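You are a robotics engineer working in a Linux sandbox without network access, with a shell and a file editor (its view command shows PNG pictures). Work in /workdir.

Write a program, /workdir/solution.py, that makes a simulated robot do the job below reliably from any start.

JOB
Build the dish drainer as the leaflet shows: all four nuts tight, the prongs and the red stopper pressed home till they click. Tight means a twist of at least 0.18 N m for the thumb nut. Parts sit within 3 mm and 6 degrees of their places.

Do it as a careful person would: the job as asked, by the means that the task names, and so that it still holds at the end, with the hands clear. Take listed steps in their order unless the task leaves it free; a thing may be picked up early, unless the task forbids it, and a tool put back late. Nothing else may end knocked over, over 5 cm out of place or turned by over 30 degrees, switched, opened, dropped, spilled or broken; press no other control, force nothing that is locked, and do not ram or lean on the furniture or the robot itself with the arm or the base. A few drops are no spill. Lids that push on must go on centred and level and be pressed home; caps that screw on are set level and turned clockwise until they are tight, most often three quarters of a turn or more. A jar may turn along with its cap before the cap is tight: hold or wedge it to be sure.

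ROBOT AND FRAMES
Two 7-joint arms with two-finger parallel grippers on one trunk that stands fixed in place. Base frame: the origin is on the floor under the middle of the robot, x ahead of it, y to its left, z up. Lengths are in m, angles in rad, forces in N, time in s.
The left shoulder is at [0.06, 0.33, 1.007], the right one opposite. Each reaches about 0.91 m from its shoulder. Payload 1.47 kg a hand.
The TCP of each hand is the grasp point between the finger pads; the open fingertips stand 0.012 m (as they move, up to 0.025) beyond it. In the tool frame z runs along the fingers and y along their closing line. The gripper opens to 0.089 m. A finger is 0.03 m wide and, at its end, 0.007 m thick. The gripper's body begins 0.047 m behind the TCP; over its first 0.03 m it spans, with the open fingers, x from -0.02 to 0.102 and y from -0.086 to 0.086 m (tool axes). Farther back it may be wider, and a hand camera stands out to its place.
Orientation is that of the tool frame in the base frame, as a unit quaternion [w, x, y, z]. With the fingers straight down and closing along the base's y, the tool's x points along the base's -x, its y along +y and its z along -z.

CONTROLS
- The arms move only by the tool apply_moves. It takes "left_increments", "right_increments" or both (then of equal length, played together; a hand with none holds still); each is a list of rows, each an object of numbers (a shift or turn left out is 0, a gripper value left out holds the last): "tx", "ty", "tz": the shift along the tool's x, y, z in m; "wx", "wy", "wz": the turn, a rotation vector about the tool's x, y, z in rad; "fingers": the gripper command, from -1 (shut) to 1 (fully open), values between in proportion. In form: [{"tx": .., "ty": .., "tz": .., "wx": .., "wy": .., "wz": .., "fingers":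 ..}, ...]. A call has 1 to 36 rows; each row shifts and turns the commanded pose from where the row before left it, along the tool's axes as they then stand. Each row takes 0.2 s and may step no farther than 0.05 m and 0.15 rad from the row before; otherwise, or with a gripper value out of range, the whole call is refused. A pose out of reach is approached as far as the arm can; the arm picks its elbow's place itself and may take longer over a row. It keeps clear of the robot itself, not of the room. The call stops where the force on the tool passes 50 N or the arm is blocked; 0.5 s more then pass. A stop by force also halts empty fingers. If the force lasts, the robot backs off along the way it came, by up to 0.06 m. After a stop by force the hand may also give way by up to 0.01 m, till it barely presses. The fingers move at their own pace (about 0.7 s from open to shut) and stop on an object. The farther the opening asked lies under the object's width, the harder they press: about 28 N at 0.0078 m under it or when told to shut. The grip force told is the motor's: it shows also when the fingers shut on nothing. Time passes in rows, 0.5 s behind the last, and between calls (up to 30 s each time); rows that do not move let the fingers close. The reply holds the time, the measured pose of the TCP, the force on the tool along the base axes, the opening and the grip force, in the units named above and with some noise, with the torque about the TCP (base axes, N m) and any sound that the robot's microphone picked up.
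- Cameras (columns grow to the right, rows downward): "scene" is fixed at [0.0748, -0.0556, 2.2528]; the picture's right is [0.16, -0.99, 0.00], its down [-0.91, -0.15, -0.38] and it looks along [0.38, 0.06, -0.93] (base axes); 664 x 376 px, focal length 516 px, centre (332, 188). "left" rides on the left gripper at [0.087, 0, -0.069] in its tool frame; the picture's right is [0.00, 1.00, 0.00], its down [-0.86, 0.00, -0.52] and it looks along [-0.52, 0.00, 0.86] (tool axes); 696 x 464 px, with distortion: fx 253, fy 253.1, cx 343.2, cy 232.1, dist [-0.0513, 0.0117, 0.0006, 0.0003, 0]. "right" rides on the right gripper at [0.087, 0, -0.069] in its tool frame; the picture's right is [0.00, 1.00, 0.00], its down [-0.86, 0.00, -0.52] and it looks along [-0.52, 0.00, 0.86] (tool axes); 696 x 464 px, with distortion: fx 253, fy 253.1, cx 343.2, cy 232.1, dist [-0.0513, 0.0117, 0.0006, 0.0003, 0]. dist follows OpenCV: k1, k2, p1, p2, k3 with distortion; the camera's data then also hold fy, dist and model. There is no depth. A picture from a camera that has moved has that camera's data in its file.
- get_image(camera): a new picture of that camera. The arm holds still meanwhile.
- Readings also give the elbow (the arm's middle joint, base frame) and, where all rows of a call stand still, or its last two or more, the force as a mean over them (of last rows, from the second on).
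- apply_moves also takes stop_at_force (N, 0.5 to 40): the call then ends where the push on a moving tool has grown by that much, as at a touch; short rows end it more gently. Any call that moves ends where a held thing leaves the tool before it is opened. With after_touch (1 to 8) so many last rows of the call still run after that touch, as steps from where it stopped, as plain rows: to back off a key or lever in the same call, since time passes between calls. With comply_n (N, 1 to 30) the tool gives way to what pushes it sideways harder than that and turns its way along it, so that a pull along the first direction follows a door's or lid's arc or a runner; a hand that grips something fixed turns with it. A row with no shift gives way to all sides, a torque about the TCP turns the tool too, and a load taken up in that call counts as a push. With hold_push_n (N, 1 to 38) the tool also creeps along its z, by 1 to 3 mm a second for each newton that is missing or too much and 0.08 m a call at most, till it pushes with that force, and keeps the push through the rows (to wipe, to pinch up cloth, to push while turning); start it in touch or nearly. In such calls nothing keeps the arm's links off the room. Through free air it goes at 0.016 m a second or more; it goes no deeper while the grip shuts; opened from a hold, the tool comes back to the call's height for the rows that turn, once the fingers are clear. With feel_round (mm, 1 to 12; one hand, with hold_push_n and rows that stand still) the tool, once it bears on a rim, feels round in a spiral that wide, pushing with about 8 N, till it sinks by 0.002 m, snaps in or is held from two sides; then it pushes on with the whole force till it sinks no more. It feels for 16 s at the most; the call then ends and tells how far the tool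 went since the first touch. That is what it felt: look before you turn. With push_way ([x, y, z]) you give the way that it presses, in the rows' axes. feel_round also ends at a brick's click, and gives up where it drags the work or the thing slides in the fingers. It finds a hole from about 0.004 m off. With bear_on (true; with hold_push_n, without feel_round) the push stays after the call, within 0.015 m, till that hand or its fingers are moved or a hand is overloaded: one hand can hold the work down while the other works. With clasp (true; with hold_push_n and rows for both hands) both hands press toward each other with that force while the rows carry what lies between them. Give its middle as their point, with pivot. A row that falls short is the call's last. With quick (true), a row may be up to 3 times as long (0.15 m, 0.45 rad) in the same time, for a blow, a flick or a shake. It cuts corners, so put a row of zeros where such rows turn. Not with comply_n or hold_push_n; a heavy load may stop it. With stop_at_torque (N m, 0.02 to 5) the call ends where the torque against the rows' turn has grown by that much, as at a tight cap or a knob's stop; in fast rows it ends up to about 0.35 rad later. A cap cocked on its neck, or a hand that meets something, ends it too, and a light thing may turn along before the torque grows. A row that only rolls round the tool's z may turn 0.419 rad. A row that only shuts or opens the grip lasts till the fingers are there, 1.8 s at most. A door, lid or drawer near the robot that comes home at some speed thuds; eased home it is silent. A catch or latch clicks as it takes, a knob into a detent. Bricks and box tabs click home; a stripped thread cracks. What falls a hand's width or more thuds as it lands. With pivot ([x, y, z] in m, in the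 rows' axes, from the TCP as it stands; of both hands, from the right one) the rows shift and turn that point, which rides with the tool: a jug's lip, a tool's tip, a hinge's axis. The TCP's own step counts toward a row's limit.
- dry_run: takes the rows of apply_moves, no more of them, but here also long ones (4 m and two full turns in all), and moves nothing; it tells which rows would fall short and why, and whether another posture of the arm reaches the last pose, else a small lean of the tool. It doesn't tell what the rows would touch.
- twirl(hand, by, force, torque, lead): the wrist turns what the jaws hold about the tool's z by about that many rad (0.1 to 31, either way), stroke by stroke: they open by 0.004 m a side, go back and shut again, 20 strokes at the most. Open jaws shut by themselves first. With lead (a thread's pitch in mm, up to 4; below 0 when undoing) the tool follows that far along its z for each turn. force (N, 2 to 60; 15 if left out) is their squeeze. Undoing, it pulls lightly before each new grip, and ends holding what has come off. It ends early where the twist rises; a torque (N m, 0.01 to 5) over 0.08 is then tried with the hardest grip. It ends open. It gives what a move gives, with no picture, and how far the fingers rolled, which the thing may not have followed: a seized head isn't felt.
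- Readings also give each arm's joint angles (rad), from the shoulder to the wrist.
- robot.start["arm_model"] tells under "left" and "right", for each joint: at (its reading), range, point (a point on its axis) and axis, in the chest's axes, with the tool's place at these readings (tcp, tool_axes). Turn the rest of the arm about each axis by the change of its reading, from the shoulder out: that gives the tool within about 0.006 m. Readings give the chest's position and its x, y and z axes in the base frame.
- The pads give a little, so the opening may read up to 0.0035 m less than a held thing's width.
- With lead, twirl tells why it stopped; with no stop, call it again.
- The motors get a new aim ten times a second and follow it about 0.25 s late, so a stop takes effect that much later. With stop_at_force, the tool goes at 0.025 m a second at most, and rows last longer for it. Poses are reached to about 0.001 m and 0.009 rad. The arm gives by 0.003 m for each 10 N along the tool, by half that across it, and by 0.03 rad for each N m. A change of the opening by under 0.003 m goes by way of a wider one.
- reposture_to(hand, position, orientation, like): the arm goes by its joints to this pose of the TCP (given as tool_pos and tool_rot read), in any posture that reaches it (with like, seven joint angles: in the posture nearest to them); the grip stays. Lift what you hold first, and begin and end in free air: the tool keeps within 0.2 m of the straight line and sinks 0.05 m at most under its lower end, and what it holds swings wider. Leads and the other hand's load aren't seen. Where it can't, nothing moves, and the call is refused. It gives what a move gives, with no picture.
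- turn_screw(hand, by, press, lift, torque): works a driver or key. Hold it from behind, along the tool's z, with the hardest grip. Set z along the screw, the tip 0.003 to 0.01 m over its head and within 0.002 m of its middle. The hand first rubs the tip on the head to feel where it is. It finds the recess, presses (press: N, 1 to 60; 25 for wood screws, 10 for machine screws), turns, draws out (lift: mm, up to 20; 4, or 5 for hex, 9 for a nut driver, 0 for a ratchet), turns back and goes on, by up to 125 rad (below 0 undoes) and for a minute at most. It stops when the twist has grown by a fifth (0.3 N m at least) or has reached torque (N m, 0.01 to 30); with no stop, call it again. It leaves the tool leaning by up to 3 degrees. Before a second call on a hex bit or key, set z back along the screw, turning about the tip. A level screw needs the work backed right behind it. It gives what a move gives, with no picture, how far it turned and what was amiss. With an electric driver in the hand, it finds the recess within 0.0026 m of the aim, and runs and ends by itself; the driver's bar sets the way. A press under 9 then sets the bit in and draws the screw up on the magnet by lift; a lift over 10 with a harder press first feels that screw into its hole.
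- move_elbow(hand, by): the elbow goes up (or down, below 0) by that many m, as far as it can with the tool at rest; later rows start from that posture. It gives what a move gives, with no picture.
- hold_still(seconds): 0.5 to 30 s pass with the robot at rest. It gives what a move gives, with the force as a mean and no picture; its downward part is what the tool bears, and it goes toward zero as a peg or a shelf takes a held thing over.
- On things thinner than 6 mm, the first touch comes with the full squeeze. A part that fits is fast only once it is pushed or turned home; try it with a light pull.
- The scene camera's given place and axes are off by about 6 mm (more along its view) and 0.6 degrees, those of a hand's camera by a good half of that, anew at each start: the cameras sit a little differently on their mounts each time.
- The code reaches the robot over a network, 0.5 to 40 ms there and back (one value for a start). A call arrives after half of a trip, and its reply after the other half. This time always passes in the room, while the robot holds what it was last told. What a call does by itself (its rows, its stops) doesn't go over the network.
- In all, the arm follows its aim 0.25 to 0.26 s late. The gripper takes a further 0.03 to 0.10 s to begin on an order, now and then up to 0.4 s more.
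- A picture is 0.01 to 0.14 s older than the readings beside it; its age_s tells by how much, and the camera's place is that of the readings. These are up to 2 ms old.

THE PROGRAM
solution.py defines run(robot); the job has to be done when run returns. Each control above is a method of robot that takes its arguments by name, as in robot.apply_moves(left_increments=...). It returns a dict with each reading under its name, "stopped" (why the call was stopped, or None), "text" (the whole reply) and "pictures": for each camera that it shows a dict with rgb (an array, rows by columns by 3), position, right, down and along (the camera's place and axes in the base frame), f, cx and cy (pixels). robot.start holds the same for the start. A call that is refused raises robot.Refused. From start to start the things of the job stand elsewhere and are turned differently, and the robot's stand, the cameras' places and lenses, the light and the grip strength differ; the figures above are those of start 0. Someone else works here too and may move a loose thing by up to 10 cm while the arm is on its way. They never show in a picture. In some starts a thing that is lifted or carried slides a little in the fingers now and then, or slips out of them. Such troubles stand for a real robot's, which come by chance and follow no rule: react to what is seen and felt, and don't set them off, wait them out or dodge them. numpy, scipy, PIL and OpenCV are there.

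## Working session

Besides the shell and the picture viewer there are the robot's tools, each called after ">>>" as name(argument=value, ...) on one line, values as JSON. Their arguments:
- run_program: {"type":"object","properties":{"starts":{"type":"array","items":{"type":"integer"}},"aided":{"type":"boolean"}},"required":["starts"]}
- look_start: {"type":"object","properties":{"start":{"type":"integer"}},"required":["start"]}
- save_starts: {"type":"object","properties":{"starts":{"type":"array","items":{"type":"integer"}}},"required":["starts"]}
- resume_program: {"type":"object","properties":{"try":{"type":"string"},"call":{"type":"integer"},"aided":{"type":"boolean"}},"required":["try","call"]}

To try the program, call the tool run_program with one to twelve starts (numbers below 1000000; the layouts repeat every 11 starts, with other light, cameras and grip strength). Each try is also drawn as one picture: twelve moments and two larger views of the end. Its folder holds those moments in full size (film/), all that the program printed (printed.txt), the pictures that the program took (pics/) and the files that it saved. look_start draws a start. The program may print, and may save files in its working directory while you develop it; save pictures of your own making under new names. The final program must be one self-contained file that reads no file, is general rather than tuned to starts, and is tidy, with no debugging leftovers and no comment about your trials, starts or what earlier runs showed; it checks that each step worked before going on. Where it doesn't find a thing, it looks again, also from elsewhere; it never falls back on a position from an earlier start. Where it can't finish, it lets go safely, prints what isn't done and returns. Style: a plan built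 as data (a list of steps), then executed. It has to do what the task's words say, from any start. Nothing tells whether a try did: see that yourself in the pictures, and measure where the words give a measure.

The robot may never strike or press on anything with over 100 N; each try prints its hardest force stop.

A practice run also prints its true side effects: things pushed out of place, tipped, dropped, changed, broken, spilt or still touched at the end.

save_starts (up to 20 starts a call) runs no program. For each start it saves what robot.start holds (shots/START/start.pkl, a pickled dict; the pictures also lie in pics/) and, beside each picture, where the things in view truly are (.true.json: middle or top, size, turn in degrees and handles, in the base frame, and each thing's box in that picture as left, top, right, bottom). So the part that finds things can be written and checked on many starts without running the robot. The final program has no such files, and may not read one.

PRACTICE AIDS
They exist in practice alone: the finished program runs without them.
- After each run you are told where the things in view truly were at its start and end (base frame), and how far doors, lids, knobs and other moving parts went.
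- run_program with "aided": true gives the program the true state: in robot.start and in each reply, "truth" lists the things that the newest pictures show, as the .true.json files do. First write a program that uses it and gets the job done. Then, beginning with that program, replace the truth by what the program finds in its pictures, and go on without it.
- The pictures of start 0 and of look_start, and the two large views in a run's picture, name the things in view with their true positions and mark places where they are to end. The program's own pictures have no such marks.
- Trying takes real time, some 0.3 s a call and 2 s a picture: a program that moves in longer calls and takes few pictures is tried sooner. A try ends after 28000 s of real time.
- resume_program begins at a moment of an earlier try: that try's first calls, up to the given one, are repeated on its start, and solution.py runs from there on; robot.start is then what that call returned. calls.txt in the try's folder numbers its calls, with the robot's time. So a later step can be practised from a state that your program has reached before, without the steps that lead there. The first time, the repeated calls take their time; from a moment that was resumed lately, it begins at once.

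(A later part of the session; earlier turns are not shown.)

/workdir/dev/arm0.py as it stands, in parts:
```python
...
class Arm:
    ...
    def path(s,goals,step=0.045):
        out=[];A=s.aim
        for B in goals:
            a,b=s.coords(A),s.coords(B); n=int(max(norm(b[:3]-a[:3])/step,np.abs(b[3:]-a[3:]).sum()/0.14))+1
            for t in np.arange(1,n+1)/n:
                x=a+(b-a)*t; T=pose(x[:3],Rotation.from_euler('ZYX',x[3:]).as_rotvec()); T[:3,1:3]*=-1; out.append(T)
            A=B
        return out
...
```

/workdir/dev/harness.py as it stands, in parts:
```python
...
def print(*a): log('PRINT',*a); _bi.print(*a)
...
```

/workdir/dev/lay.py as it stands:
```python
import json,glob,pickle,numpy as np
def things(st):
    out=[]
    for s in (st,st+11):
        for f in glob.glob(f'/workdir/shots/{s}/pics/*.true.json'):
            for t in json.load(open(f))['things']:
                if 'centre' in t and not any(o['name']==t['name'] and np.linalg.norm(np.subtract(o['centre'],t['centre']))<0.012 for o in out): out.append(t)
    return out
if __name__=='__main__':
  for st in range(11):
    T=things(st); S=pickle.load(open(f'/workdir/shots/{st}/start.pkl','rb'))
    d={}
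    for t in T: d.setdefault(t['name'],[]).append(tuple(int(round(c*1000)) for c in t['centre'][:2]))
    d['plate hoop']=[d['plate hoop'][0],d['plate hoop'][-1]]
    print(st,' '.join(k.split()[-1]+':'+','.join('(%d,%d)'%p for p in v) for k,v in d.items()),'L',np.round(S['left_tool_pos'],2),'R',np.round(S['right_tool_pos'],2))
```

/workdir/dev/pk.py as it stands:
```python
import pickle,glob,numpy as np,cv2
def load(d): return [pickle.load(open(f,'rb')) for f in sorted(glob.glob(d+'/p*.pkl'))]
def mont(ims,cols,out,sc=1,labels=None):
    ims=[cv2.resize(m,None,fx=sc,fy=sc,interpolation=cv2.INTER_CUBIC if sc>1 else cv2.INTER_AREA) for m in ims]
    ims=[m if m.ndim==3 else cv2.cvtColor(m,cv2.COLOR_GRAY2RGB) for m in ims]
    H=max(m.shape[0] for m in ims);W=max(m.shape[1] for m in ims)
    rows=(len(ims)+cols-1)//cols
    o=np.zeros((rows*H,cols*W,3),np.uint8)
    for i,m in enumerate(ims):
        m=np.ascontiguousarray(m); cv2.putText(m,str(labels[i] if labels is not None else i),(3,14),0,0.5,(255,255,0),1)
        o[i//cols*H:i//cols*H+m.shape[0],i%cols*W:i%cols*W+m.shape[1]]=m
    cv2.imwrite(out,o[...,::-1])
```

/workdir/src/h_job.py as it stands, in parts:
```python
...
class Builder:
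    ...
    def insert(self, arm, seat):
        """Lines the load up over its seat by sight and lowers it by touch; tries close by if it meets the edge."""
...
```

```bash
cd /workdir; cat src/h_job.py dev/harness.py dev/env.py
```

```text
# ---------------------------------------------------------------------------- the work

SURVEY = [(0.38, 0.36, 0.0, 0.35), (0.52, 0.34, 1.5, 0.45), (0.64, 0.33, 0.0, 0.5), (0.55, 0.22, -1.5, 0.2)]
SIDES = [(-1.5, 0.1), (-0.5, 0.6), (0.5, 0.2), (1.5, 0.4)]
PECKS = np.vstack([np.zeros((2, 3)), 1.5 * MM * circle(6), 3 * MM * circle(10)])
TOUCH_FORCE, PRESS_FORCES = 4, (14, 26)
SEATING_TORQUE, TIGHT_TORQUES = 0.1, (0.25, 0.3)


class Builder:
    """Carries out the steps. load is the thing in hand, and hold its pose in the tool's frame."""

    def __init__(self, robot):
        self.arms = [Arm(robot, "left"), Arm(robot, "right")]
        self.world = World()
        self.busy, self.load, self.hold = None, None, None

    # ------------------------------------------------------------------------ moving

    def bulk(self, arm):
        """Points on the hand and on what it holds, in tool axes."""
        points = gripper_points(round(arm.opening, 2))
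        return points if self.load is None else np.vstack([points, apply(self.hold, np.vstack(self.load.kind.pieces))])

    def rise(self, arm):
        top = raised(arm.aim, self.bulk(arm))
        if top[2, 3] > arm.aim[2, 3] + 3 * MM:
            arm.go(top)

    def travel(self, arm, goal, opening=None):
        """Goes up and across to above goal, round the leaflet if need be, once the other arm is out of the way."""
        if self.busy not in (arm, None):
            self.travel(self.busy, self.busy.rest)
        self.busy = arm
        points = self.bulk(arm) if opening is None else np.vstack([self.bulk(arm), gripper_points(opening)])
        start, end, obstacles = raised(arm.aim, points), raised(goal, points), self.world.obstacles([self.load])
        for back in np.arange(0, 0.4, 0.05):
            limit = max(start[0, 3], end[0, 3]) - back
            stops = [start] + [shift(x=limit - tool[0, 3]) @ tool for tool in (start, end) if tool[0, 3] > limit] + [end]
            way = [tool for pair in zip(stops, stops[1:]) for tool in arm.between(*pair)]
            rooms = [self.world.room(obstacles, apply(tool, points)) for tool in way]
            if min(rooms) >= min(rooms[0], rooms[-1]):
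                break
        arm.go(*stops, opening=opening)
        arm.untwist()

    def withdraw(self):
        if self.busy:
            self.travel(self.busy, self.busy.rest)
        self.busy = None

    # ------------------------------------------------------------------------ looking

    def look_over_table(self, arm):
        views = []
        for x, y, yaw, lean in SURVEY:
            self.travel(arm, tool_pose((x, y * arm.sign, TABLE + 0.33), yaw * arm.sign, lean), FULLY_OPEN)
            views.append(arm.look())
        return views

    def look_around(self, arm, point, distance=0.3):
        """Pictures of a point from several sides, each from as near as the arm can safely get."""
        obstacles, views = self.world.obstacles(), []
        for turn, lean in SIDES:
            tool = tool_pose(point, arm.bearing(tool_pose(point, 0)) + turn * arm.sign, lean)
            tool = tool @ shift(*-apply(CAMERA_IN_TOOL, (0, -0.25 * distance, distance)))
            retreat = (arm.rest[:3, 3] - tool[:3, 3]) / 12
            for _ in range(12):
                if arm.reaches(tool) and self.world.room(obstacles, apply(tool, gripper_points(FULLY_OPEN))) == 5:
                    self.travel(arm, tool, FULLY_OPEN)
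                    views.append(arm.look())
                    break
                tool = shift(*retreat) @ tool
        return views

    def find_base(self, views, cameras=()):
        """Searches the views for the base, and calibrates the given cameras on it."""
        options = []
        for thing in sweep(BASE, np.eye(4), views, WORK_AREA, TABLE, 4):
            for camera in cameras:
                camera.mount = np.eye(4)
            fit(thing, views, reaches=(8, 8, 6, 6, 4, 3, 2), cameras=cameras)
            options.append((thing, [camera.mount for camera in cameras]))
        base, mounts = max(options, key=lambda option: option[0].match, default=(None, []))
        if base is None or base.match < BASE.least_match:
            raise Trouble("the base wasn't found")
        for camera, mount in zip(cameras, mounts):
            camera.mount = mount
        self.world.base = base
        self.world.move_base(base.frame)

    def check_base(self, view):
        """Follows the base if it has shifted a little, and tells whether it shows where it should."""
        world = self.world
        hidden_by = [thing for thing in world.parts if thing.seat is not None or thing is self.load]
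        for spread, reaches in ((0.4, (4, 3, 2, 2)), (2, (16, 14, 12, 10, 8, 6, 4, 3, 2, 2))):
            base = fit(Thing(BASE, world.base.frame), [view], spread * BASE.spread, None, reaches, hidden_by)
            if base.match > BASE.least_match:
                world.move_base(base.frame)
                return True
        return False

    def check_load(self, arm, view):
        """Measures how the load sits in the fingers."""
        thing, tool = self.load, arm.tool
        if arm.opening < thing.kind.width - 3.5 * MM:
            raise Trouble(f"the {thing.kind.name} slipped out of the fingers")
        thing.frame = tool @ self.hold
        fit(thing, [view], np.array([1 * MM, 0.5 * MM, 0, 0.002, 0, 0.002]), tool, (4, 3, 2, 2))
        self.hold = inverse(tool) @ thing.frame

    # ------------------------------------------------------------------------ taking and putting

    def pick_up(self, carry):
        """Comes down on a thing in two stages, making sure at each that it is still there, and grips it."""
        arm, thing, world = carry.arm, carry.thing, self.world
        planned, points = thing.position.copy(), gripper_points(carry.opening)
        self.travel(arm, thing.frame @ carry.grip, carry.opening)
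        for stage in ("high", "low"):
            world.update([arm.look()], around(planned, 0.13))
            if not thing.match:
                world.parts.remove(thing)
                world.update(self.look_around(arm, planned), around(planned, 0.25))
            tool = thing.frame @ carry.grip
            if not thing.match or norm(thing.position - planned) > 8 * MM \
                    or not world.room(world.obstacles([thing]), apply(tool, points)):
                raise Trouble(f"the {thing.kind.name} isn't where it was")
            if stage == "high":
                over = np.vstack(thing.pieces)[:, 2].max() + 8 * MM - apply(tool, points)[:, 2].min()
                arm.go(shift(z=over) @ tool)
        error = difference(tool, arm.tool)
        arm.go(nudged(arm.aim, np.r_[error[:2], -4 * MM, error[3:]]))
        if arm.feel(shift(z=tool[2, 3] - arm.tool[2, 3]) @ arm.aim, TOUCH_FORCE + 1, 4 * MM) \
                and arm.tool[2, 3] > tool[2, 3] + 3 * MM:
            raise Trouble(f"the fingers met something beside the {thing.kind.name}")
        arm.grip(0.0)
        if abs(arm.opening - thing.kind.width) > 3.5 * MM:
            arm.grip(carry.opening)
            raise Trouble(f"the fingers missed the {thing.kind.name}")
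        self.load, self.hold = thing, inverse(arm.tool) @ thing.frame
        self.hold[1, 3] -= (self.hold @ carry.grip)[1, 3]
        arm.go(shift(z=25 * MM) @ arm.aim, step=10 * MM)

    def let_go(self, arm):
        self.load.frame = arm.tool @ self.hold
        arm.grip(self.load.kind.width + 2 * RELEASE_GAP)
        self.load = None
        self.rise(arm)

    def set_down(self, arm, place):
        tool = place @ inverse(self.hold)
        self.travel(arm, tool)
        self.check_load(arm, arm.look())
        tool = place @ inverse(self.hold)
        arm.go(shift(z=12 * MM) @ tool)
        arm.feel(shift(z=-8 * MM) @ tool, TOUCH_FORCE)
        self.let_go(arm)

    def move_aside(self, thing, near, keep_out=(), onward=None):
        """Stands a thing on a free place, if it can; given onward, on one from which an arm can take it there."""
        world = self.world
        obstacles = world.obstacles([thing])
        for place in free_places(world, thing, near, keep_out)[:25]:
            carry = plan_carry(world, self.arms, thing, place, obstacles)
            if carry and (onward is None or plan_carry(world, self.arms, Thing(thing.kind, place), onward, obstacles)):
                self.pick_up(carry)
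                self.set_down(carry.arm, carry.target)
                return True
        return False

    def make_way(self, thing, target):
        """Moves a neighbour that keeps the hands from a thing, or else brings the thing within the other arm's reach."""
        world = self.world
        for other in world.parts:
            if other.seat is None and other.kind is not HOOP and 0 < norm(other.position - thing.position) < 0.2 \
                    and plan_carry(world, self.arms, thing, target, world.obstacles([thing, other])):
                return self.move_aside(other, other.position, [thing.position + 0.16 * circle(12)])
        return thing.kind is not HOOP and self.move_aside(thing, world.base.position - (0.2, 0, 0), onward=target)

    def choose(self, kind, seat):
        """Plans to bring the handiest loose part of a kind to a seat; finds one or makes way for one if need be."""
        world = self.world
        if not world.loose(kind):
            world.update([view for arm in self.arms for view in self.look_over_table(arm)], WORK_AREA)
        if not world.loose(kind):
            world.update([view for arm in self.arms for view in self.look_around(arm, world.base.position)], WORK_AREA)
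        if not world.loose(kind):
            raise Trouble(f"no loose {kind.name} was found")
        target = world.base.frame @ seat
        for _ in range(3):
            carries = [plan_carry(world, self.arms, thing, target) for thing in world.loose(kind)]
            if any(carries):
                return min(filter(None, carries), key=lambda carry: carry.cost)
            if not any(self.make_way(thing, target) for thing in world.loose(kind)):
                break
        raise Trouble(f"no hand can bring a {kind.name} to its place")

    def insert(self, arm, seat):
        """Lines the load up over its seat by sight and lowers it by touch; tries close by if it meets the edge."""
        kind, base = self.load.kind, self.world.base

        def goal(height):
            return base.frame @ shift(z=height) @ seat @ inverse(self.hold)

        def height():
            return (inverse(base.frame @ seat) @ arm.tool @ self.hold)[2, 3]

        def line_up():
            view = arm.look()
            self.check_load(arm, view)
            return self.check_base(view)

        self.travel(arm, goal(0))
        if not line_up():
            raise Trouble("the base isn't where it was")
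        arm.sounds = ""
        for number, offset in enumerate(PECKS):
            if number % 4 == 1 or number == 0:
                arm.go(goal(kind.entry + 11 * MM))
                line_up()
            arm.settle(shift(*offset) @ goal(kind.entry + 3 * MM))
            arm.feel(shift(z=-height() - 4 * MM) @ arm.aim, TOUCH_FORCE)
            for force in PRESS_FORCES:
                if height() < kind.entry - 2.5 * MM and (height() > kind.slack or kind.clicks and not arm.clicked):
                    arm.feel(shift(z=-height() - 10 * MM) @ arm.aim, force, 1.5 * MM)
            if arm.clicked if kind.clicks else height() < kind.slack:
                return
        raise Trouble(f"the {kind.name} wouldn't go into its place")

    # ------------------------------------------------------------------------ the steps

    def survey(self):
        """Looks the table over with both hands, calibrates their cameras on the base and finds the parts."""
        world, views = self.world, []
        cameras = [arm.camera for arm in self.arms]
        for arm in self.arms:
            inward = spin(-arm.sign * max(arm.sign * arm.bearing(arm.aim) + 0.1, 0))
            ahead = shift(*arm.shoulder) @ inward @ shift(*-arm.shoulder) @ arm.aim
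            arm.go(shift(z=arm.rest[2, 3] - ahead[2, 3]) @ ahead, arm.rest, opening=FULLY_OPEN)
        for arm in self.arms:
            views += self.look_over_table(arm)
            balance_colours(arm.camera, views[-len(SURVEY):])
        self.find_base(views, cameras)
        leaflets = [fit(thing, views) for thing in sweep(LEAFLET, np.eye(4), views, WORK_AREA, TABLE, 2)]
        world.leaflet = max(leaflets, key=lambda thing: thing.match, default=None)
        if world.leaflet is None or world.leaflet.match < LEAFLET.least_match:
            raise Trouble("the leaflet wasn't found")
        for arm in self.arms[::-1]:
            views += self.look_around(arm, world.base.position)
        fit(world.base, views, reaches=(4, 3, 3, 2, 2, 2), cameras=cameras)
        for kinds in ([RAIL], PARTS):
            world.parts = []
            world.update(views, WORK_AREA, kinds)
            world.map_table(views)

    def draw_near(self):
        """Slides the base nearer by its rim if its far studs are out of an upright hand's reach."""
        world = self.world
        goal = Thing(BASE, plan_drag(world, self.arms))
        if norm(goal.position - world.base.position) < 4 * MM:
            return
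        for thing in list(world.parts):
            if max(cv2.pointPolygonTest(goal.footprint, corner.tolist(), True) for corner in thing.footprint) > -0.02:
                if not self.move_aside(thing, thing.position, [goal.footprint]):
                    raise Trouble(f"a {thing.kind.name} is in the base's way")
        opening = 22 * MM
        arm, grip = plan_rim_grip(world, self.arms, goal.frame, opening)
        self.travel(arm, world.base.frame @ grip, opening)
        if not self.check_base(arm.look()):
            raise Trouble("the base isn't where it was")
        arm.go(shift(z=20 * MM) @ world.base.frame @ grip)
        if arm.feel(world.base.frame @ grip, TOUCH_FORCE + 1, 4 * MM):
            raise Trouble("the fingers met something beside the base's rim")
        arm.grip(0.0)
        arm.feel(shift(*goal.position - world.base.position) @ arm.aim, 15, 5 * MM)
        world.move_base(shift(*(arm.tool[:2, 3] - (world.base.frame @ grip)[:2, 3])) @ world.base.frame)
        arm.grip(opening)
        self.rise(arm)
        if not self.check_base(arm.look()) or norm(goal.position - world.base.position) > 8 * MM:
            raise Trouble("the base didn't follow the hand")

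    def fit_part(self, kind, seat):
        """Brings a part to its seat."""
        world = self.world
        carry = self.choose(kind, seat)
        turned_seat = inverse(world.base.frame) @ carry.target
        self.pick_up(carry)
        self.insert(carry.arm, turned_seat)
        carry.thing.seat = seat
        self.let_go(carry.arm)
        self.confirm(carry.thing, carry.arm.look())

    def confirm(self, thing, view):
        self.check_base(view)
        fit(Thing(thing.kind, thing.frame), [view], np.array([0.3 * MM, 0.3 * MM, 5 * MM, 0.02, 0.02, 0]))

    def tighten(self, seat):
        """Runs a nut down stroke by stroke until it bears each of the test torques."""
        world, opening = self.world, NUT.width + 2 * RELEASE_GAP
        nut = world.seated(seat)
        if nut is None:
            raise Trouble("there is no nut on the stud")
        arm = max(self.arms, key=lambda arm: plan_strokes(world, arm, nut)[1] + 0.6 * (arm is self.busy))
        start, stroke = plan_strokes(world, arm, nut)
        if not stroke:
            raise Trouble("no hand has room to turn the nut")
        grip = inverse(nut.frame) @ start
        self.travel(arm, start, opening)
        if not self.check_base(arm.look()):
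            raise Trouble("the base isn't where it was")
        arm.go(shift(z=28 * MM) @ nut.frame @ grip)
        arm.settle(nut.frame @ grip, np.array([22, 12, 6, 3, 0]) * MM)
        start, turned, tests = arm.aim, 0.0, None
        while tests != []:
            arm.grip(0.0)
            if abs(arm.opening - NUT.width) > 3.5 * MM or turned > 20 * np.pi:
                raise Trouble("the nut doesn't run down its stud")
            before = arm.roll(arm.tool)
            if tests is None:
                tests = list(TIGHT_TORQUES) if arm.twist(stroke, stop_at_torque=SEATING_TORQUE) else None
            else:
                tests = tests[1:] if arm.twist(min(stroke, 2 * FLUTE), 0.04, stop_at_torque=tests[0]) else None
            angle = before - arm.roll(arm.tool)
            turned += angle
            arm.grip(opening)
            if tests != []:
                arm.twist(-angle)
                arm.go(start)
        self.rise(arm)
        self.confirm(nut, arm.look())

    def recover(self):
        """Frees the busy hand after a trouble, and finds the base and what lies around the hand anew."""
        arm, world = self.busy, self.world
        if self.load:
            thing = self.load
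            if arm.opening > thing.kind.width - 3.5 * MM:
                raise RuntimeError("still holding")
            self.load = None
            world.parts.remove(thing)
            point = np.r_[arm.tool[:2, 3], TABLE]
            world.update(self.look_around(arm, point), around(point, 0.3))


Step = namedtuple("Step", "label action arguments")


def assembly_plan():
    """The leaflet's steps; a seat is a part's pose in the base's frame."""
    rails = BASE.studs.reshape(2, 2, 2).mean(1)
    rail_top = BASE.post_top + RAIL.height
    steps = [Step("finding the parts", Builder.survey, ()), Step("bringing the base within reach", Builder.draw_near, ())]

    def add(kind, places, height, yaw=0.0):
        for number, place in enumerate(places, 1):
            seat = upright((*place, height), yaw)
            steps.append(Step(f"fitting {kind.name} {number} of {len(places)}", Builder.fit_part, (kind, seat)))
            if kind is NUT:
                steps.append(Step(f"tightening nut {number} of {len(places)}", Builder.tighten, (seat,)))

    add(RAIL, rails, BASE.post_top)
    add(NUT, BASE.studs, rail_top)
    add(HOOP, [rails.mean(0) + (hole, 0) for hole in RAIL.holes], rail_top - HOOP.entry, np.pi / 2)
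    add(STOPPER, [BASE.drain], BASE.drain_top - STOPPER.entry)
    add(GREEN_CUP, BASE.rings[:1], BASE.floor)
    add(PINK_CUP, BASE.rings[1:], BASE.floor)
    add(PRONG, BASE.pegs, BASE.floor)
    return steps


def run(robot):
    builder = Builder(robot)
    for step in assembly_plan():
        for _ in range(4):
            try:
                step.action(builder, *step.arguments)
                break
            except Trouble as trouble:
                print(f"{step.label}: {trouble}")
                builder.recover()
        else:
            print(f"Not done: {step.label}")

# ---- dev harness
import time as _time, traceback as _tb, pickle as _pk
np.set_printoptions(precision=1,suppress=True,linewidth=220)
_LOG=open('log.txt','w'); _T0=_time.time()
import builtins as _bi
def log(*a): _bi.print(*a,file=_LOG,flush=True)
class _Spy:
    def __init__(s,r): s.r=r; s.start=r.start; s.Refused=r.Refused; s.n=0; s.truth=r.start.get('truth')
    def __getattr__(s,name):
        f=getattr(s.r,name)
        def g(**k):
            try: r=f(**k)
            except s.r.Refused as e:
                log('   REFUSED',name,e); raise
            s.n+=1
            if r.get('truth'): s.truth=r['truth']
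            if name=='get_image': log('   #%d pic'%s.n,k['camera']); r['pictures'][k['camera']]['n']=s.n; return r
            if name=='dry_run': return r
            side=k.get('hand') or ('left' if 'left_increments' in k else 'right')
            ex={a:v for a,v in r.items() if not a.startswith(('left_','right_','chest','stop')) and a not in('text','time','truth','pictures') and 'allow' not in a}
            o={a:v for a,v in k.items() if 'incre' not in a and a!='hand'}
            log('   #%d'%s.n,side[0],name[:5],len(k.get(side+'_increments',())),'t',r['time'],np.array(r[side+'_tool_pos'])*1000,'F',r[side+'_force'],'Tz',r[side+'_wrist_torque'][2],'w %.1f'%(r[side+'_width']*1000),r[side+'_finger_force'],'j',np.array(r[side+'_joint angles'])[[0,2,4,6]],o or '',('STOP '+r['stopped'][:110]) if r['stopped'] else '',ex or '')
            return r
        return g
_run=run
def run(robot):
    global SPY
    SPY=_Spy(robot)
    try: _run(SPY)
    except Exception: log(_tb.format_exc()); print('CRASH',_tb.format_exc()[-300:])
    log('real',_time.time()-_T0)

def print(*a): log('PRINT',*a); _bi.print(*a)
import sys as _sys
_fit=fit
def _draw(v,t,hid):
    m=cv2.resize(np.clip(v.rgb*1.25,0,255).astype(np.uint8),None,fx=2,fy=2,interpolation=cv2.INTER_CUBIC); c=v.clear(hid)
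    for ch,P,N in t.kind.outlines(v,t.frame):
        uv=v.project(P); f,s,ok=find_edges(v.rgb@np.float32(ch),c,uv,N,2)
        for (a,b),g,o in zip((uv+.5)*2-.5,(s>6)&(abs(f)<1),ok):
            if o: cv2.circle(m,(int(round(a)),int(round(b))),1,(0,255,0) if g else (255,0,255),-1)
    cv2.imwrite('d%04d_%s.jpg'%(SPY.n,t.kind.name[:4].strip()),m[...,::-1])
def fit(thing,views,*a,**k):
    f0=thing.frame.copy(); r=_fit(thing,views,*a,**k); who=_sys._getframe(1).f_code.co_name
    if who not in ('spot','<listcomp>'):
        ref=views[0].tool if 'load' in who else np.eye(4)
        log('  fit',who,thing.kind.name,'m%.2f'%thing.match,difference(inverse(ref)@thing.frame,inverse(ref)@f0)*1000,thing.position*1000)
        if len(views)==1 and (thing.kind is not BASE or thing.match<0.6): _draw(views[0],thing,())
    return r
def _wrap(cls,name,after=None):
    f=getattr(cls,name)
    def g(self,*a,**k):
        if cls is Builder: log('>',name,*[(x.thing.kind.name,x.arm.side,x.thing.position*1000,'cost %.1f lean %.2f'%(x.cost,np.arcsin(x.grip[2,0]))) if isinstance(x,Carry) else x.name for x in a if isinstance(x,(Carry,Kind))])
        r=f(self,*a,**k)
        if after: after(self,r,*a)
        return r
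    setattr(cls,name,g)
def _state(B,r,*a):
    W=B.world
    if SPY.truth: log('  truth',[(t['name'][-5:],(apply(inverse(W.base.frame),t['centre'])*1000).round().astype(int).tolist(),round(t['yaw']-np.degrees(yaw_of(W.base.frame))),t['tilt']) for t in SPY.truth if 'centre' in t and a and norm(apply(inverse(W.base.frame),t['centre'])[:2]-a[-1][:2,3])<0.012])
    _pk.dump(dict(maps=(W.table,W.floor,W.ground) if not a else None,base=W.base.frame,leaflet=W.leaflet.frame,parts=[(PARTS.index(t.kind),t.frame,t.seat,t.match) for t in W.parts],cams=[(x.camera.mount,x.camera.balance) for x in B.arms],busy=B.busy and B.busy.side),open('s%04d.pkl'%SPY.n,'wb'))
for _n in ('survey','draw_near','fit_part','tighten'): _wrap(Builder,_n,_state)
for _n in ('pick_up','set_down','insert','recover','look_around','look_over_table'): _wrap(Builder,_n)
_wrap(World,'spot',lambda W,r,kind,*a: log('  spot',kind.name,*['%s s%.2f m%.2f'%(t.position*1000,t.score,t.match) for t in r]))
import glob,json,os,sys,time,pickle
sys.path.insert(0,'/workdir/dev')
from pk import mont
for _f in sorted(glob.glob('/workdir/src/*.py')): exec(compile(open(_f).read(),_f,'exec'))
np.set_printoptions(precision=2,suppress=True,linewidth=200)
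def picture(f):
    p=json.load(open(f[:-4]+'.json')); p['rgb']=cv2.imread(f)[...,::-1].copy(); return p
def survey_views(st,cams=None):
    if cams is None:
        cams={}
        for h in('left','right'):
            c=Camera(); c.mount,c.balance=pickle.load(open('/workdir/dev/cal9.pkl','rb'))[st,h]; cams[h]=c
    return {h:[View(picture(f),cams[h],0.0887) for f in sorted(glob.glob(f'/workdir/runs/009_start{st}/pics/*_{h}.png'))[1:]] for h in cams}
def draw(v,things,sc=1,crop=None,half=60):
    m=cv2.resize(np.clip(v.rgb*1.25,0,255).astype(np.uint8),None,fx=sc,fy=sc,interpolation=cv2.INTER_CUBIC)
    for t in things:
        for ch,P,N in t.kind.outlines(v,t.frame):
            uv=v.project(P); f,s,ok=find_edges(v.rgb@np.float32(ch),v.clear(),uv,N,2)
            for (a,b),g,o in zip((uv+.5)*sc-.5,(s>6)&(abs(f)<1),ok):
                if o: cv2.circle(m,(int(round(a)),int(round(b))),int(sc>=2),(0,255,0) if g else (255,0,255),-1)
    if crop is not None:
        c=v.project(np.array(crop))*sc; m=cv2.getRectSubPix(m,(int(2*half*sc),)*2,(float(round(c[0]))+.5,float(round(c[1]))+.5))
    return m
import lay
def true_base(st):
    t=[t for t in lay.things(st%11) if t['name']=='drainer base'][0]; return upright([*t['centre'][:2],TABLE],np.radians(t['yaw']))
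```

```bash
cd /workdir; cat runs/011_start129/printed.txt | head -60; grep -v '^   #' runs/011_start129/log.txt | cut -c1-230 | sed -n 1,70p
```

```text
fitting rail 1 of 2: the rail isn't where it was
fitting rail 1 of 2: the rail isn't where it was
fitting rail 1 of 2: the rail isn't where it was
fitting rail 1 of 2: the rail isn't where it was
Not done: fitting rail 1 of 2
fitting rail 2 of 2: the rail isn't where it was
fitting rail 2 of 2: the rail isn't where it was
fitting rail 2 of 2: the rail isn't where it was
fitting rail 2 of 2: the rail isn't where it was
Not done: fitting rail 2 of 2
fitting nut 2 of 4: the fingers met something beside the nut
fitting nut 2 of 4: the fingers met something beside the nut
fitting nut 2 of 4: the fingers met something beside the nut
fitting nut 2 of 4: the fingers met something beside the nut
Not done: fitting nut 2 of 4
tightening nut 2 of 4: there is no nut on the stud
tightening nut 2 of 4: there is no nut on the stud
tightening nut 2 of 4: there is no nut on the stud
tightening nut 2 of 4: there is no nut on the stud
Not done: tightening nut 2 of 4
fitting nut 4 of 4: the nut isn't where it was
fitting nut 4 of 4: the fingers met something beside the nut
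fitting nut 4 of 4: the fingers met something beside the nut
fitting nut 4 of 4: the fingers met something beside the nut
Not done: fitting nut 4 of 4
tightening nut 4 of 4: there is no nut on the stud
tightening nut 4 of 4: there is no nut on the stud
tightening nut 4 of 4: there is no nut on the stud
tightening nut 4 of 4: there is no nut on the stud
Not done: tightening nut 4 of 4
fitting prong 3 of 3: the prong isn't where it was
fitting prong 3 of 3: the prong isn't where it was
> survey
> look_over_table
> look_over_table
  fit find_base base m0.59 [ 1.7 -0.8  0.   0.   0.   7. ] [593.7  51.2 740. ]
  fit find_base base m0.96 [ -2.5  -1.    0.    0.    0.  -12.2] [593.5  51.  740. ]
  fit find_base base m0.41 [0.1 2.1 0.  0.  0.  5.8] [592.1 118.1 740. ]
  fit find_base base m0.32 [ -0.2   0.6   0.    0.    0.  -15.1] [591.8 116.6 740. ]
  fit survey leaflet m0.73 [-0.2  1.   0.   0.   0.  -0.2] [783.8  -7.  740. ]
  fit survey leaflet m0.40 [-8.7 -7.   0.   0.   0.  56.1] [ 543.3 -647.   740. ]
> look_around
> look_around
  fit survey base m0.97 [-0.2  0.2  0.   0.   0.  -0.1] [593.3  51.2 740. ]
  spot rail [544.9 301.7 742. ] s0.73 m0.91
  spot rail [544.7 303.3 740. ] s0.73 m0.81
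  spot hoop [ 619.6 -323.   747. ] s0.69 m0.96 [ 619.7 -284.9  747. ] s0.67 m0.97 [ 619.8 -246.8  747. ] s0.67 m0.94 [ 619.6 -361.   747. ] s0.63 m0.96 [ 619.9 -208.6  747. ] s0.66 m0.88 [ 619.9 -170.7  747. ] s0.60 m0.94
  spot green cup [398.3  48.9 740. ] s0.58 m0.89
  spot pink cup [ 583.3 -439.   740. ] s0.40 m0.98
  spot prong [569.6 484.8 744. ] s0.73 m0.97 [406.9 410.2 744. ] s0.74 m0.95 [743.3 434.6 740. ] s0.77 m0.90
  spot stopper [ 506.8 -283.5  744. ] s0.84 m0.97
  spot nut [504.2 444.6 744. ] s0.72 m0.85 [417.2 160.6 740. ] s0.77 m0.78 [596.7 575.4 740. ] s0.67 m0.76 [375.5 329.7 740. ] s0.64 m0.76
  truth []
> draw_near
  truth []
> fit_part rail
> pick_up ('rail', 'left', array([544.7, 303.3, 740. ]), 'cost 0.1 lean 0.00')
  spot rail [544.2 299.7 740. ] s0.81 m0.77 [544.8 356.  740. ] s0.60 m0.63
  spot rail [574.  300.1 740. ] s0.54 m0.55
> look_around
  spot rail [545.7 355.6 740. ] s0.78 m0.80 [545.6 300.  740. ] s0.80 m0.72
  spot prong [744.3 434.4 740. ] s0.82 m0.90 [569.7 485.5 744. ] s0.76 m0.90 [405.6 412.  740. ] s0.74 m0.77
  spot nut [416.5 159.9 740. ] s0.88 m0.69 [375.5 329.8 740. ] s0.79 m0.73 [504.6 445.3 744. ] s0.64 m0.80
PRINT fitting rail 1 of 2: the rail isn't where it was
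> recover
> fit_part rail
> pick_up ('rail', 'left', array([545.6, 300. , 740. ]), 'cost 0.4 lean 0.00')
  spot rail [544.3 299.7 740. ] s0.81 m0.76 [544.8 356.  740. ] s0.59 m0.59
  spot rail [604.3 300.  740. ] s0.42 m0.58
> look_around
  spot rail [545.7 355.6 740. ] s0.77 m0.76 [545.5 300.  740. ] s0.81 m0.68
  spot prong [569.7 485.4 744. ] s0.77 m0.92 [744.2 434.3 740. ] s0.81 m0.83 [405.4 412.1 740. ] s0.74 m0.79
  spot nut [416.6 160.4 740. ] s0.88 m0.67 [375.3 329.8 740. ] s0.78 m0.74 [504.5 445.3 744. ] s0.64 m0.77
PRINT fitting rail 1 of 2: the rail isn't where it was
> recover
> fit_part rail
> pick_up ('rail', 'left', array([545.5, 300. , 740. ]), 'cost 0.4 lean 0.00')
  spot rail [544.4 299.9 740. ] s0.83 m0.75 [544.9 356.3 740. ] s0.58 m0.62
  spot rail
> look_around
  spot rail [545.7 355.7 740. ] s0.76 m0.81 [545.6 300.  740. ] s0.81 m0.73
  spot prong [744.2 434.6 740. ] s0.80 m0.88 [569.9 485.6 744. ] s0.77 m0.91 [405.4 412.1 740. ] s0.74 m0.83
  spot nut [416.8 160.5 740. ] s0.88 m0.69 [375.3 329.8 740. ] s0.79 m0.74 [504.5 445.4 744. ] s0.64 m0.81
PRINT fitting rail 1 of 2: the rail isn't where it was
> recover
> fit_part rail
> pick_up ('rail', 'left', array([545.6, 300. , 740. ]), 'cost 0.4 lean 0.00')
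  spot rail [544.5 300.1 740. ] s0.84 m0.76 [545.  356.4 740. ] s0.58 m0.60
  spot rail
> look_around
  spot rail [545.6 355.7 740. ] s0.76 m0.73 [545.5 300.  740. ] s0.81 m0.62
  spot prong [569.6 485.6 744. ] s0.77 m0.91 [744.1 434.4 740. ] s0.82 m0.83 [405.2 412.1 740. ] s0.75 m0.82
  spot nut [416.8 160.5 740. ] s0.88 m0.73 [375.2 329.8 740. ] s0.77 m0.75 [504.4 445.4 744. ] s0.64 m0.80
PRINT fitting rail 1 of 2: the rail isn't where it was
> recover
PRINT Not done: fitting rail 1 of 2
> fit_part rail
> pick_up ('rail', 'left', array([545.5, 300. , 740. ]), 'cost 0.4 lean 0.00')
  spot rail [544.3 299.7 740. ] s0.83 m0.80 [544.8 356.1 740. ] s0.60 m0.67
  spot rail
> look_around
  spot rail [545.6 355.7 740. ] s0.76 m0.75 [545.5 300.  740. ] s0.81 m0.65
```

```bash
cd /workdir; ls runs/011_start129/pics | grep png | head -40 | tr '\n' ' '; python - <<'E'
import sys; sys.path.insert(0,'dev')
import lay
for t in lay.things(8): print({k:v for k,v in t.items() if k in('name','centre','size','yaw','tilt','top')})
E
grep -n 'pic' runs/011_start129/log.txt | sed -n 15,25p; cat dev/mont.py dev/pk.py
```

```text
000_left.png 000_right.png 000_scene.png 006_left.png 009_left.png 011_left.png 014_left.png 017_right.png 020_right.png 022_right.png 025_right.png 028_right.png 030_right.png 033_right.png 035_right.png 039_left.png 042_left.png 044_left.png 047_left.png 050_left.png 052_left.png 055_left.png 057_left.png 060_left.png 064_left.png 067_left.png 069_left.png 071_left.png 074_left.png 076_left.png 078_left.png 081_left.png 083_left.png 085_left.png 088_left.png 090_left.png 092_left.png 096_left.png 098_left.png 101_left.png {'name': 'drainer base', 'centre': [0.593, 0.051, 0.764], 'size': [0.34, 0.24, 0.049], 'yaw': -89.0, 'tilt': 0}
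{'name': 'beech rail', 'centre': [0.545, 0.3, 0.752], 'size': [0.25, 0.022, 0.016], 'yaw': 0.0, 'tilt': 0}
{'name': 'beech rail', 'centre': [0.545, 0.355, 0.752], 'size': [0.25, 0.022, 0.016], 'yaw': 0.0, 'tilt': 0}
{'name': 'plate hoop', 'centre': [0.62, -0.166, 0.791], 'size': [0.005, 0.117, 0.088], 'yaw': -90.0, 'tilt': 5}
{'name': 'plate hoop', 'centre': [0.62, -0.205, 0.791], 'size': [0.005, 0.117, 0.088], 'yaw': -90.0, 'tilt': 4}
{'name': 'plate hoop', 'centre': [0.62, -0.243, 0.791], 'size': [0.005, 0.117, 0.088], 'yaw': -90.0, 'tilt': 4}
{'name': 'plate hoop', 'centre': [0.62, -0.281, 0.791], 'size': [0.005, 0.117, 0.088], 'yaw': -90.0, 'tilt': 4}
{'name': 'plate hoop', 'centre': [0.62, -0.318, 0.791], 'size': [0.005, 0.117, 0.088], 'yaw': -90.0, 'tilt': 5}
{'name': 'plate hoop', 'centre': [0.62, -0.356, 0.791], 'size': [0.005, 0.117, 0.088], 'yaw': -90.0, 'tilt': 5}
{'name': 'cutlery cup', 'centre': [0.398, 0.049, 0.784], 'size': [0.054, 0.054, 0.088], 'yaw': -14.0, 'tilt': 0}
{'name': 'cutlery cup', 'centre': [0.584, -0.438, 0.784], 'size': [0.054, 0.054, 0.088], 'yaw': -67.0, 'tilt': 0}
{'name': 'thumb nut', 'centre': [0.375, 0.33, 0.748], 'size': [0.027, 0.027, 0.016], 'yaw': 71.0, 'tilt': 0}
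{'name': 'thumb nut', 'centre': [0.504, 0.445, 0.752], 'size': [0.027, 0.027, 0.016], 'yaw': -54.0, 'tilt': 0}
{'name': 'thumb nut', 'centre': [0.417, 0.161, 0.748], 'size': [0.027, 0.027, 0.016], 'yaw': -75.0, 'tilt': 0}
{'name': 'thumb nut', 'centre': [0.596, 0.576, 0.748], 'size': [0.027, 0.027, 0.016], 'yaw': 51.0, 'tilt': 0}
{'name': 'glass prong', 'centre': [0.569, 0.485, 0.787], 'size': [0.028, 0.028, 0.087], 'yaw': -4.0, 'tilt': 0}
45:   #34 pic left
47:   #36 pic left
61:> pick_up ('rail', 'left', array([544.7, 303.3, 740. ]), 'cost 0.1 lean 0.00')
63:   #38 pic left
66:   #40 pic left
70:   #42 pic left
72:   #44 pic left
74:   #46 pic left
77:   #49 pic left
84:> pick_up ('rail', 'left', array([545.6, 300. , 740. ]), 'cost 0.4 lean 0.00')
86:   #51 pic left
import sys,cv2,numpy as np
# mont.py out cols scale file[:x0,y0,x1,y1] ...
out,cols,sc=sys.argv[1],int(sys.argv[2]),float(sys.argv[3])
ims=[]
for a in sys.argv[4:]:
    f,*c=a.split(':'); m=cv2.imread(f)
    if c:
        x0,y0,x1,y1=map(int,c[0].split(',')); m=m[y0:y1,x0:x1]
    m=cv2.resize(m,None,fx=sc,fy=sc,interpolation=cv2.INTER_CUBIC if sc>1 else cv2.INTER_AREA)
    cv2.putText(m,f.split('/')[-1][:-4],(3,14),0,0.5,(0,255,255),1)
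    ims.append(m)
H=max(m.shape[0] for m in ims);W=max(m.shape[1] for m in ims)
rows=(len(ims)+cols-1)//cols
o=np.zeros((rows*H,cols*W,3),np.uint8)
for i,m in enumerate(ims): o[i//cols*H:i//cols*H+m.shape[0],i%cols*W:i%cols*W+m.shape[1]]=m
cv2.imwrite(out,o)
import pickle,glob,numpy as np,cv2
def load(d): return [pickle.load(open(f,'rb')) for f in sorted(glob.glob(d+'/p*.pkl'))]
def mont(ims,cols,out,sc=1,labels=None):
    ims=[cv2.resize(m,None,fx=sc,fy=sc,interpolation=cv2.INTER_CUBIC if sc>1 else cv2.INTER_AREA) for m in ims]
    ims=[m if m.ndim==3 else cv2.cvtColor(m,cv2.COLOR_GRAY2RGB) for m in ims]
    H=max(m.shape[0] for m in ims);W=max(m.shape[1] for m in ims)
    rows=(len(ims)+cols-1)//cols
    o=np.zeros((rows*H,cols*W,3),np.uint8)
    for i,m in enumerate(ims):
        m=np.ascontiguousarray(m); cv2.putText(m,str(labels[i] if labels is not None else i),(3,14),0,0.5,(255,255,0),1)
        o[i//cols*H:i//cols*H+m.shape[0],i%cols*W:i%cols*W+m.shape[1]]=m
    cv2.imwrite(out,o[...,::-1])
```

```bash
cd /workdir; cd runs/011_start129/pics; python ../../../dev/mont.py /workdir/tmp/a.png 2 1 006_left.png 009_left.png 050_left.png 052_left.png
```

```text
(no output)
```

View /workdir/tmp/a.png

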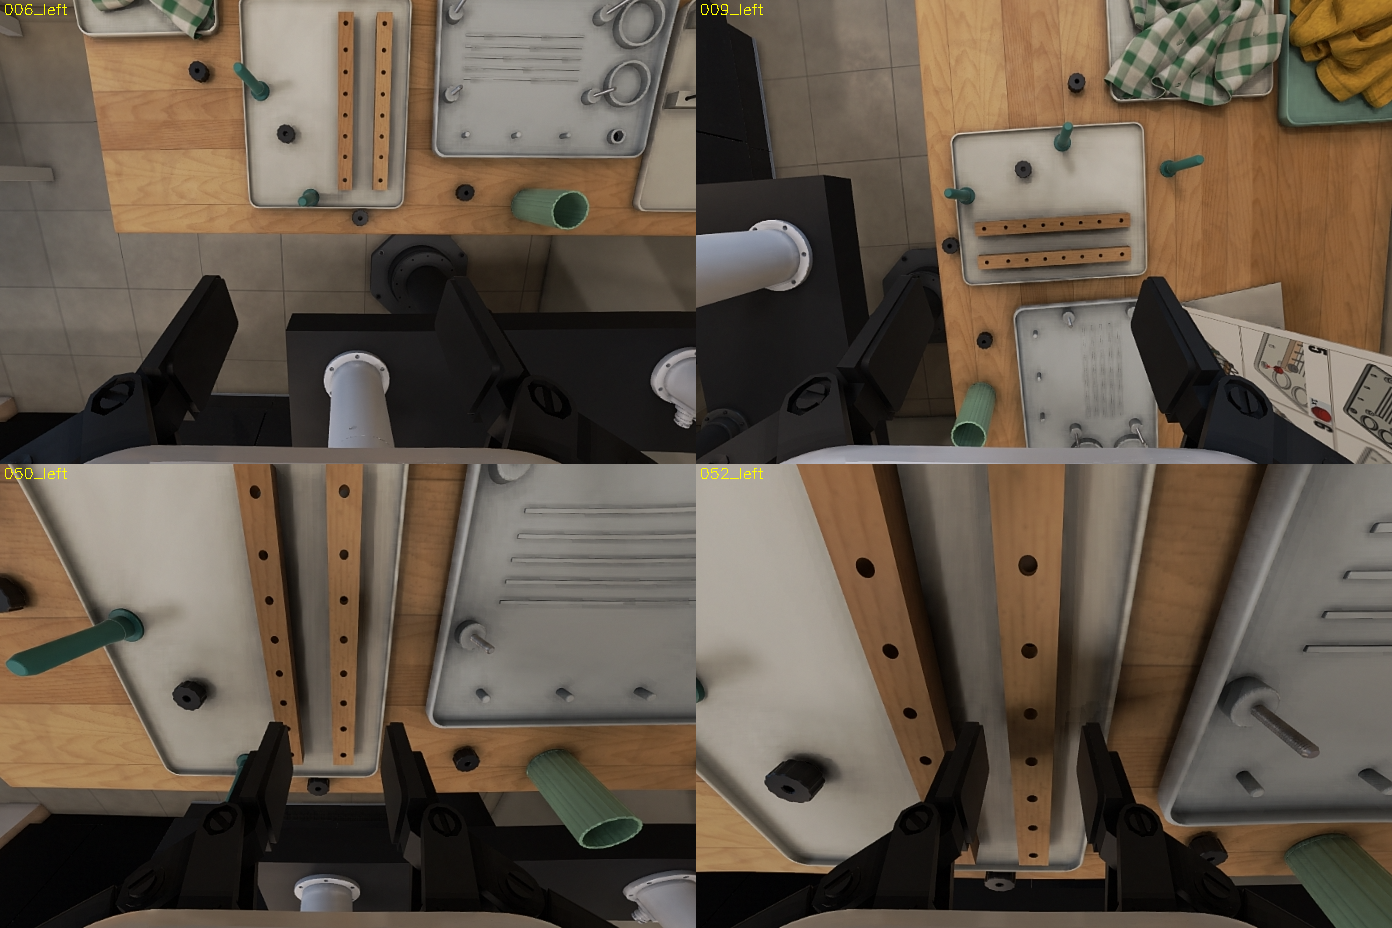

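```bash
cd /workdir; grep -v '^   #' runs/011_start129/log.txt | cut -c1-200 | awk '/> fit_part nut/{f=1} f' | grep -v 'spot rail' | sed -n 1,110p
```

```text
> fit_part nut
> pick_up ('nut', 'left', array([596.7, 575.4, 740. ]), 'cost 0.3 lean 0.00')
  spot prong
  spot nut [596.3 574.5 740. ] s0.87 m0.76 [655.3 613.9 740. ] s0.34 m0.44 [722.5 547.2 740. ] s0.30 m0.37 [578.1 499.9 740. ] s0.28 m0.38
  spot prong
  spot nut [594.7 573.5 740. ] s0.75 m0.53
> insert
  fit check_load nut m0.42 [-1.   0.3  0.  -0.1  0.  -0. ] [673.1 197.8 864. ]
  fit check_base base m0.98 [-0.1 -0.3  0.   0.   0.   0.4] [593.2  50.9 740. ]
  fit check_load nut m0.58 [ 0.1  0.1 -0.  -0.   0.  -0. ] [673.2 198.7 799.7]
  fit check_base base m0.93 [-0.1  0.   0.   0.   0.  -0.2] [593.2  50.9 740. ]
  fit check_load nut m0.55 [-0.1  0.2 -0.  -0.1  0.  -0. ] [672.6 197.5 799.7]
  fit check_base base m0.90 [ 0.  -0.1  0.   0.   0.   0.3] [593.2  50.8 740. ]
  fit check_load nut m0.50 [-0.   0.2  0.  -0.   0.  -0. ] [672.5 198.7 799.7]
  fit check_base base m0.90 [-0.2  0.2  0.   0.   0.  -0.3] [593.   50.9 740. ]
  fit check_load nut m0.55 [-0.1  0.   0.  -0.   0.   0. ] [672.7 198.  799.3]
  fit check_base base m0.91 [-0.1  0.1  0.   0.   0.  -0.2] [592.9  51.  740. ]
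  fit check_load nut m0.45 [-0.  -0.1  0.   0.  -0.   0. ] [672.  198.5 799.2]
  fit check_base base m0.90 [0.1 0.5 0.  0.  0.  0.8] [593.   51.5 740. ]
  fit check_base base m0.98 [ 0.2 -0.7  0.   0.   0.  -0.4] [593.2  50.8 740. ]
  fit confirm nut m0.63 [-0.1  0.1  4.9 -5.6 -0.8 -0. ] [672.8 198.3 780.9]
  truth [('b nut', [-147, 82, 50], 97, 0)]
> tighten
  fit check_base base m0.80 [-0.3  0.5  0.   0.   0.  -2. ] [593.   51.3 740. ]
  fit check_base base m0.82 [-0.   0.4  0.   0.   0.   0.7] [592.9  51.7 740. ]
  fit confirm nut m0.71 [ 0.3  0.1 -1.  -8.1 11.5 -0. ] [673. 199. 775.]
  truth [('b nut', [-146, 82, 44], 98, 0)]
> fit_part nut
> pick_up ('nut', 'left', array([375.4, 329.8, 740. ]), 'cost 0.4 lean 0.15')
  spot prong [407.4 411.4 740. ] s0.78 m0.71
  spot nut [375.8 329.4 740. ] s0.82 m0.82 [504.8 444.5 744. ] s0.83 m0.79
  spot prong
  spot nut [375.9 329.5 740. ] s0.81 m0.66
PRINT fitting nut 2 of 4: the fingers met something beside the nut
> recover
> fit_part nut
> pick_up ('nut', 'left', array([375.9, 329.5, 740. ]), 'cost 0.4 lean 0.15')
  spot prong [407.2 411.5 740. ] s0.77 m0.71
  spot nut [375.6 329.6 740. ] s0.82 m0.78 [504.6 444.8 744. ] s0.82 m0.67
  spot prong
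  spot nut [376.2 329.5 740. ] s0.82 m0.67
PRINT fitting nut 2 of 4: the fingers met something beside the nut
> recover
> fit_part nut
> pick_up ('nut', 'left', array([376.2, 329.5, 740. ]), 'cost 0.4 lean 0.15')
  spot prong [407.2 411.4 740. ] s0.78 m0.70
  spot nut [375.6 329.4 740. ] s0.79 m0.80 [504.8 444.9 744. ] s0.83 m0.63
  spot prong
  spot nut [375.7 329.5 740. ] s0.80 m0.64
PRINT fitting nut 2 of 4: the fingers met something beside the nut
> recover
> fit_part nut
> pick_up ('nut', 'left', array([375.7, 329.5, 740. ]), 'cost 0.4 lean 0.15')
  spot prong [407.3 411.4 740. ] s0.77 m0.70
  spot nut [375.6 329.5 740. ] s0.81 m0.82 [505.3 445.7 744. ] s0.84 m0.48
  spot prong
  spot nut [376.1 329.4 740. ] s0.81 m0.66
PRINT fitting nut 2 of 4: the fingers met something beside the nut
> recover
PRINT Not done: fitting nut 2 of 4
> tighten
PRINT tightening nut 2 of 4: there is no nut on the stud
> recover
> tighten
PRINT tightening nut 2 of 4: there is no nut on the stud
> recover
> tighten
PRINT tightening nut 2 of 4: there is no nut on the stud
> recover
> tighten
PRINT tightening nut 2 of 4: there is no nut on the stud
> recover
PRINT Not done: tightening nut 2 of 4
> fit_part nut
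> pick_up ('nut', 'left', array([416.6, 160.3, 740. ]), 'cost 0.0 lean 0.00')
  spot green cup [399.4  48.6 740. ] s0.57 m0.89
  spot prong
  spot nut [417.6 160.6 740. ] s0.91 m0.72
  spot green cup
  spot prong
  spot nut [417.6 160.  740. ] s0.79 m0.58
> insert
  fit check_load nut m0.68 [-0.2 -0.   0.   0.  -0.  -0. ] [562.6 198.2 863.1]
  fit check_base base m0.94 [ 0.4 -0.2  0.   0.   0.   1.9] [593.4  51.5 740. ]
  fit check_load nut m0.53 [ 0.1  0.2  0.  -0.1  0.   0. ] [562.5 197.5 799.1]
  fit check_base base m0.93 [-0.3 -0.1  0.   0.   0.   0.6] [593.1  51.3 740. ]
  fit check_base base m0.95 [-0.1 -0.2  0.   0.   0.   1.7] [593.   51.2 740. ]
  fit confirm nut m0.69 [-0.1  0.1  5.  -0.2 -1.6  0. ] [562.1 196.7 781. ]
  truth [('b nut', [-146, -28, 50], 10, 0)]
> tighten
  fit check_base base m0.87 [ 0.3  0.3  0.   0.   0.  -1.4] [593.3  51.5 740. ]
  fit check_base base m0.87 [ 0.   0.7  0.   0.   0.  -1.3] [593.3  52.1 740. ]
  fit confirm nut m0.68 [ 0.1  0.  -1.1 -3.6  2.3  0. ] [563.  197.7 774.9]
  truth [('b nut', [-146, -29, 44], 12, 0)]
> fit_part nut
> pick_up ('nut', 'left', array([376.1, 329.4, 740. ]), 'cost 0.6 lean 0.00')
  spot green cup
  spot prong [406.9 412.  740. ] s0.79 m0.66
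  spot nut [375.5 329.4 740. ] s0.79 m0.76 [504.6 444.6 744. ] s0.78 m0.75
  spot green cup
  spot prong
  spot nut
> look_around
  spot green cup
  spot prong [570.6 485.6 744. ] s0.76 m0.97 [408.2 411.3 740. ] s0.72 m0.86
  spot nut [375.6 329.9 740. ] s0.73 m0.81 [504.8 445.  744. ] s0.81 m0.70
PRINT fitting nut 4 of 4: the nut isn't where it was
> recover
> fit_part nut
> pick_up ('nut', 'left', array([375.6, 329.9, 740. ]), 'cost 0.3 lean 0.00')
```

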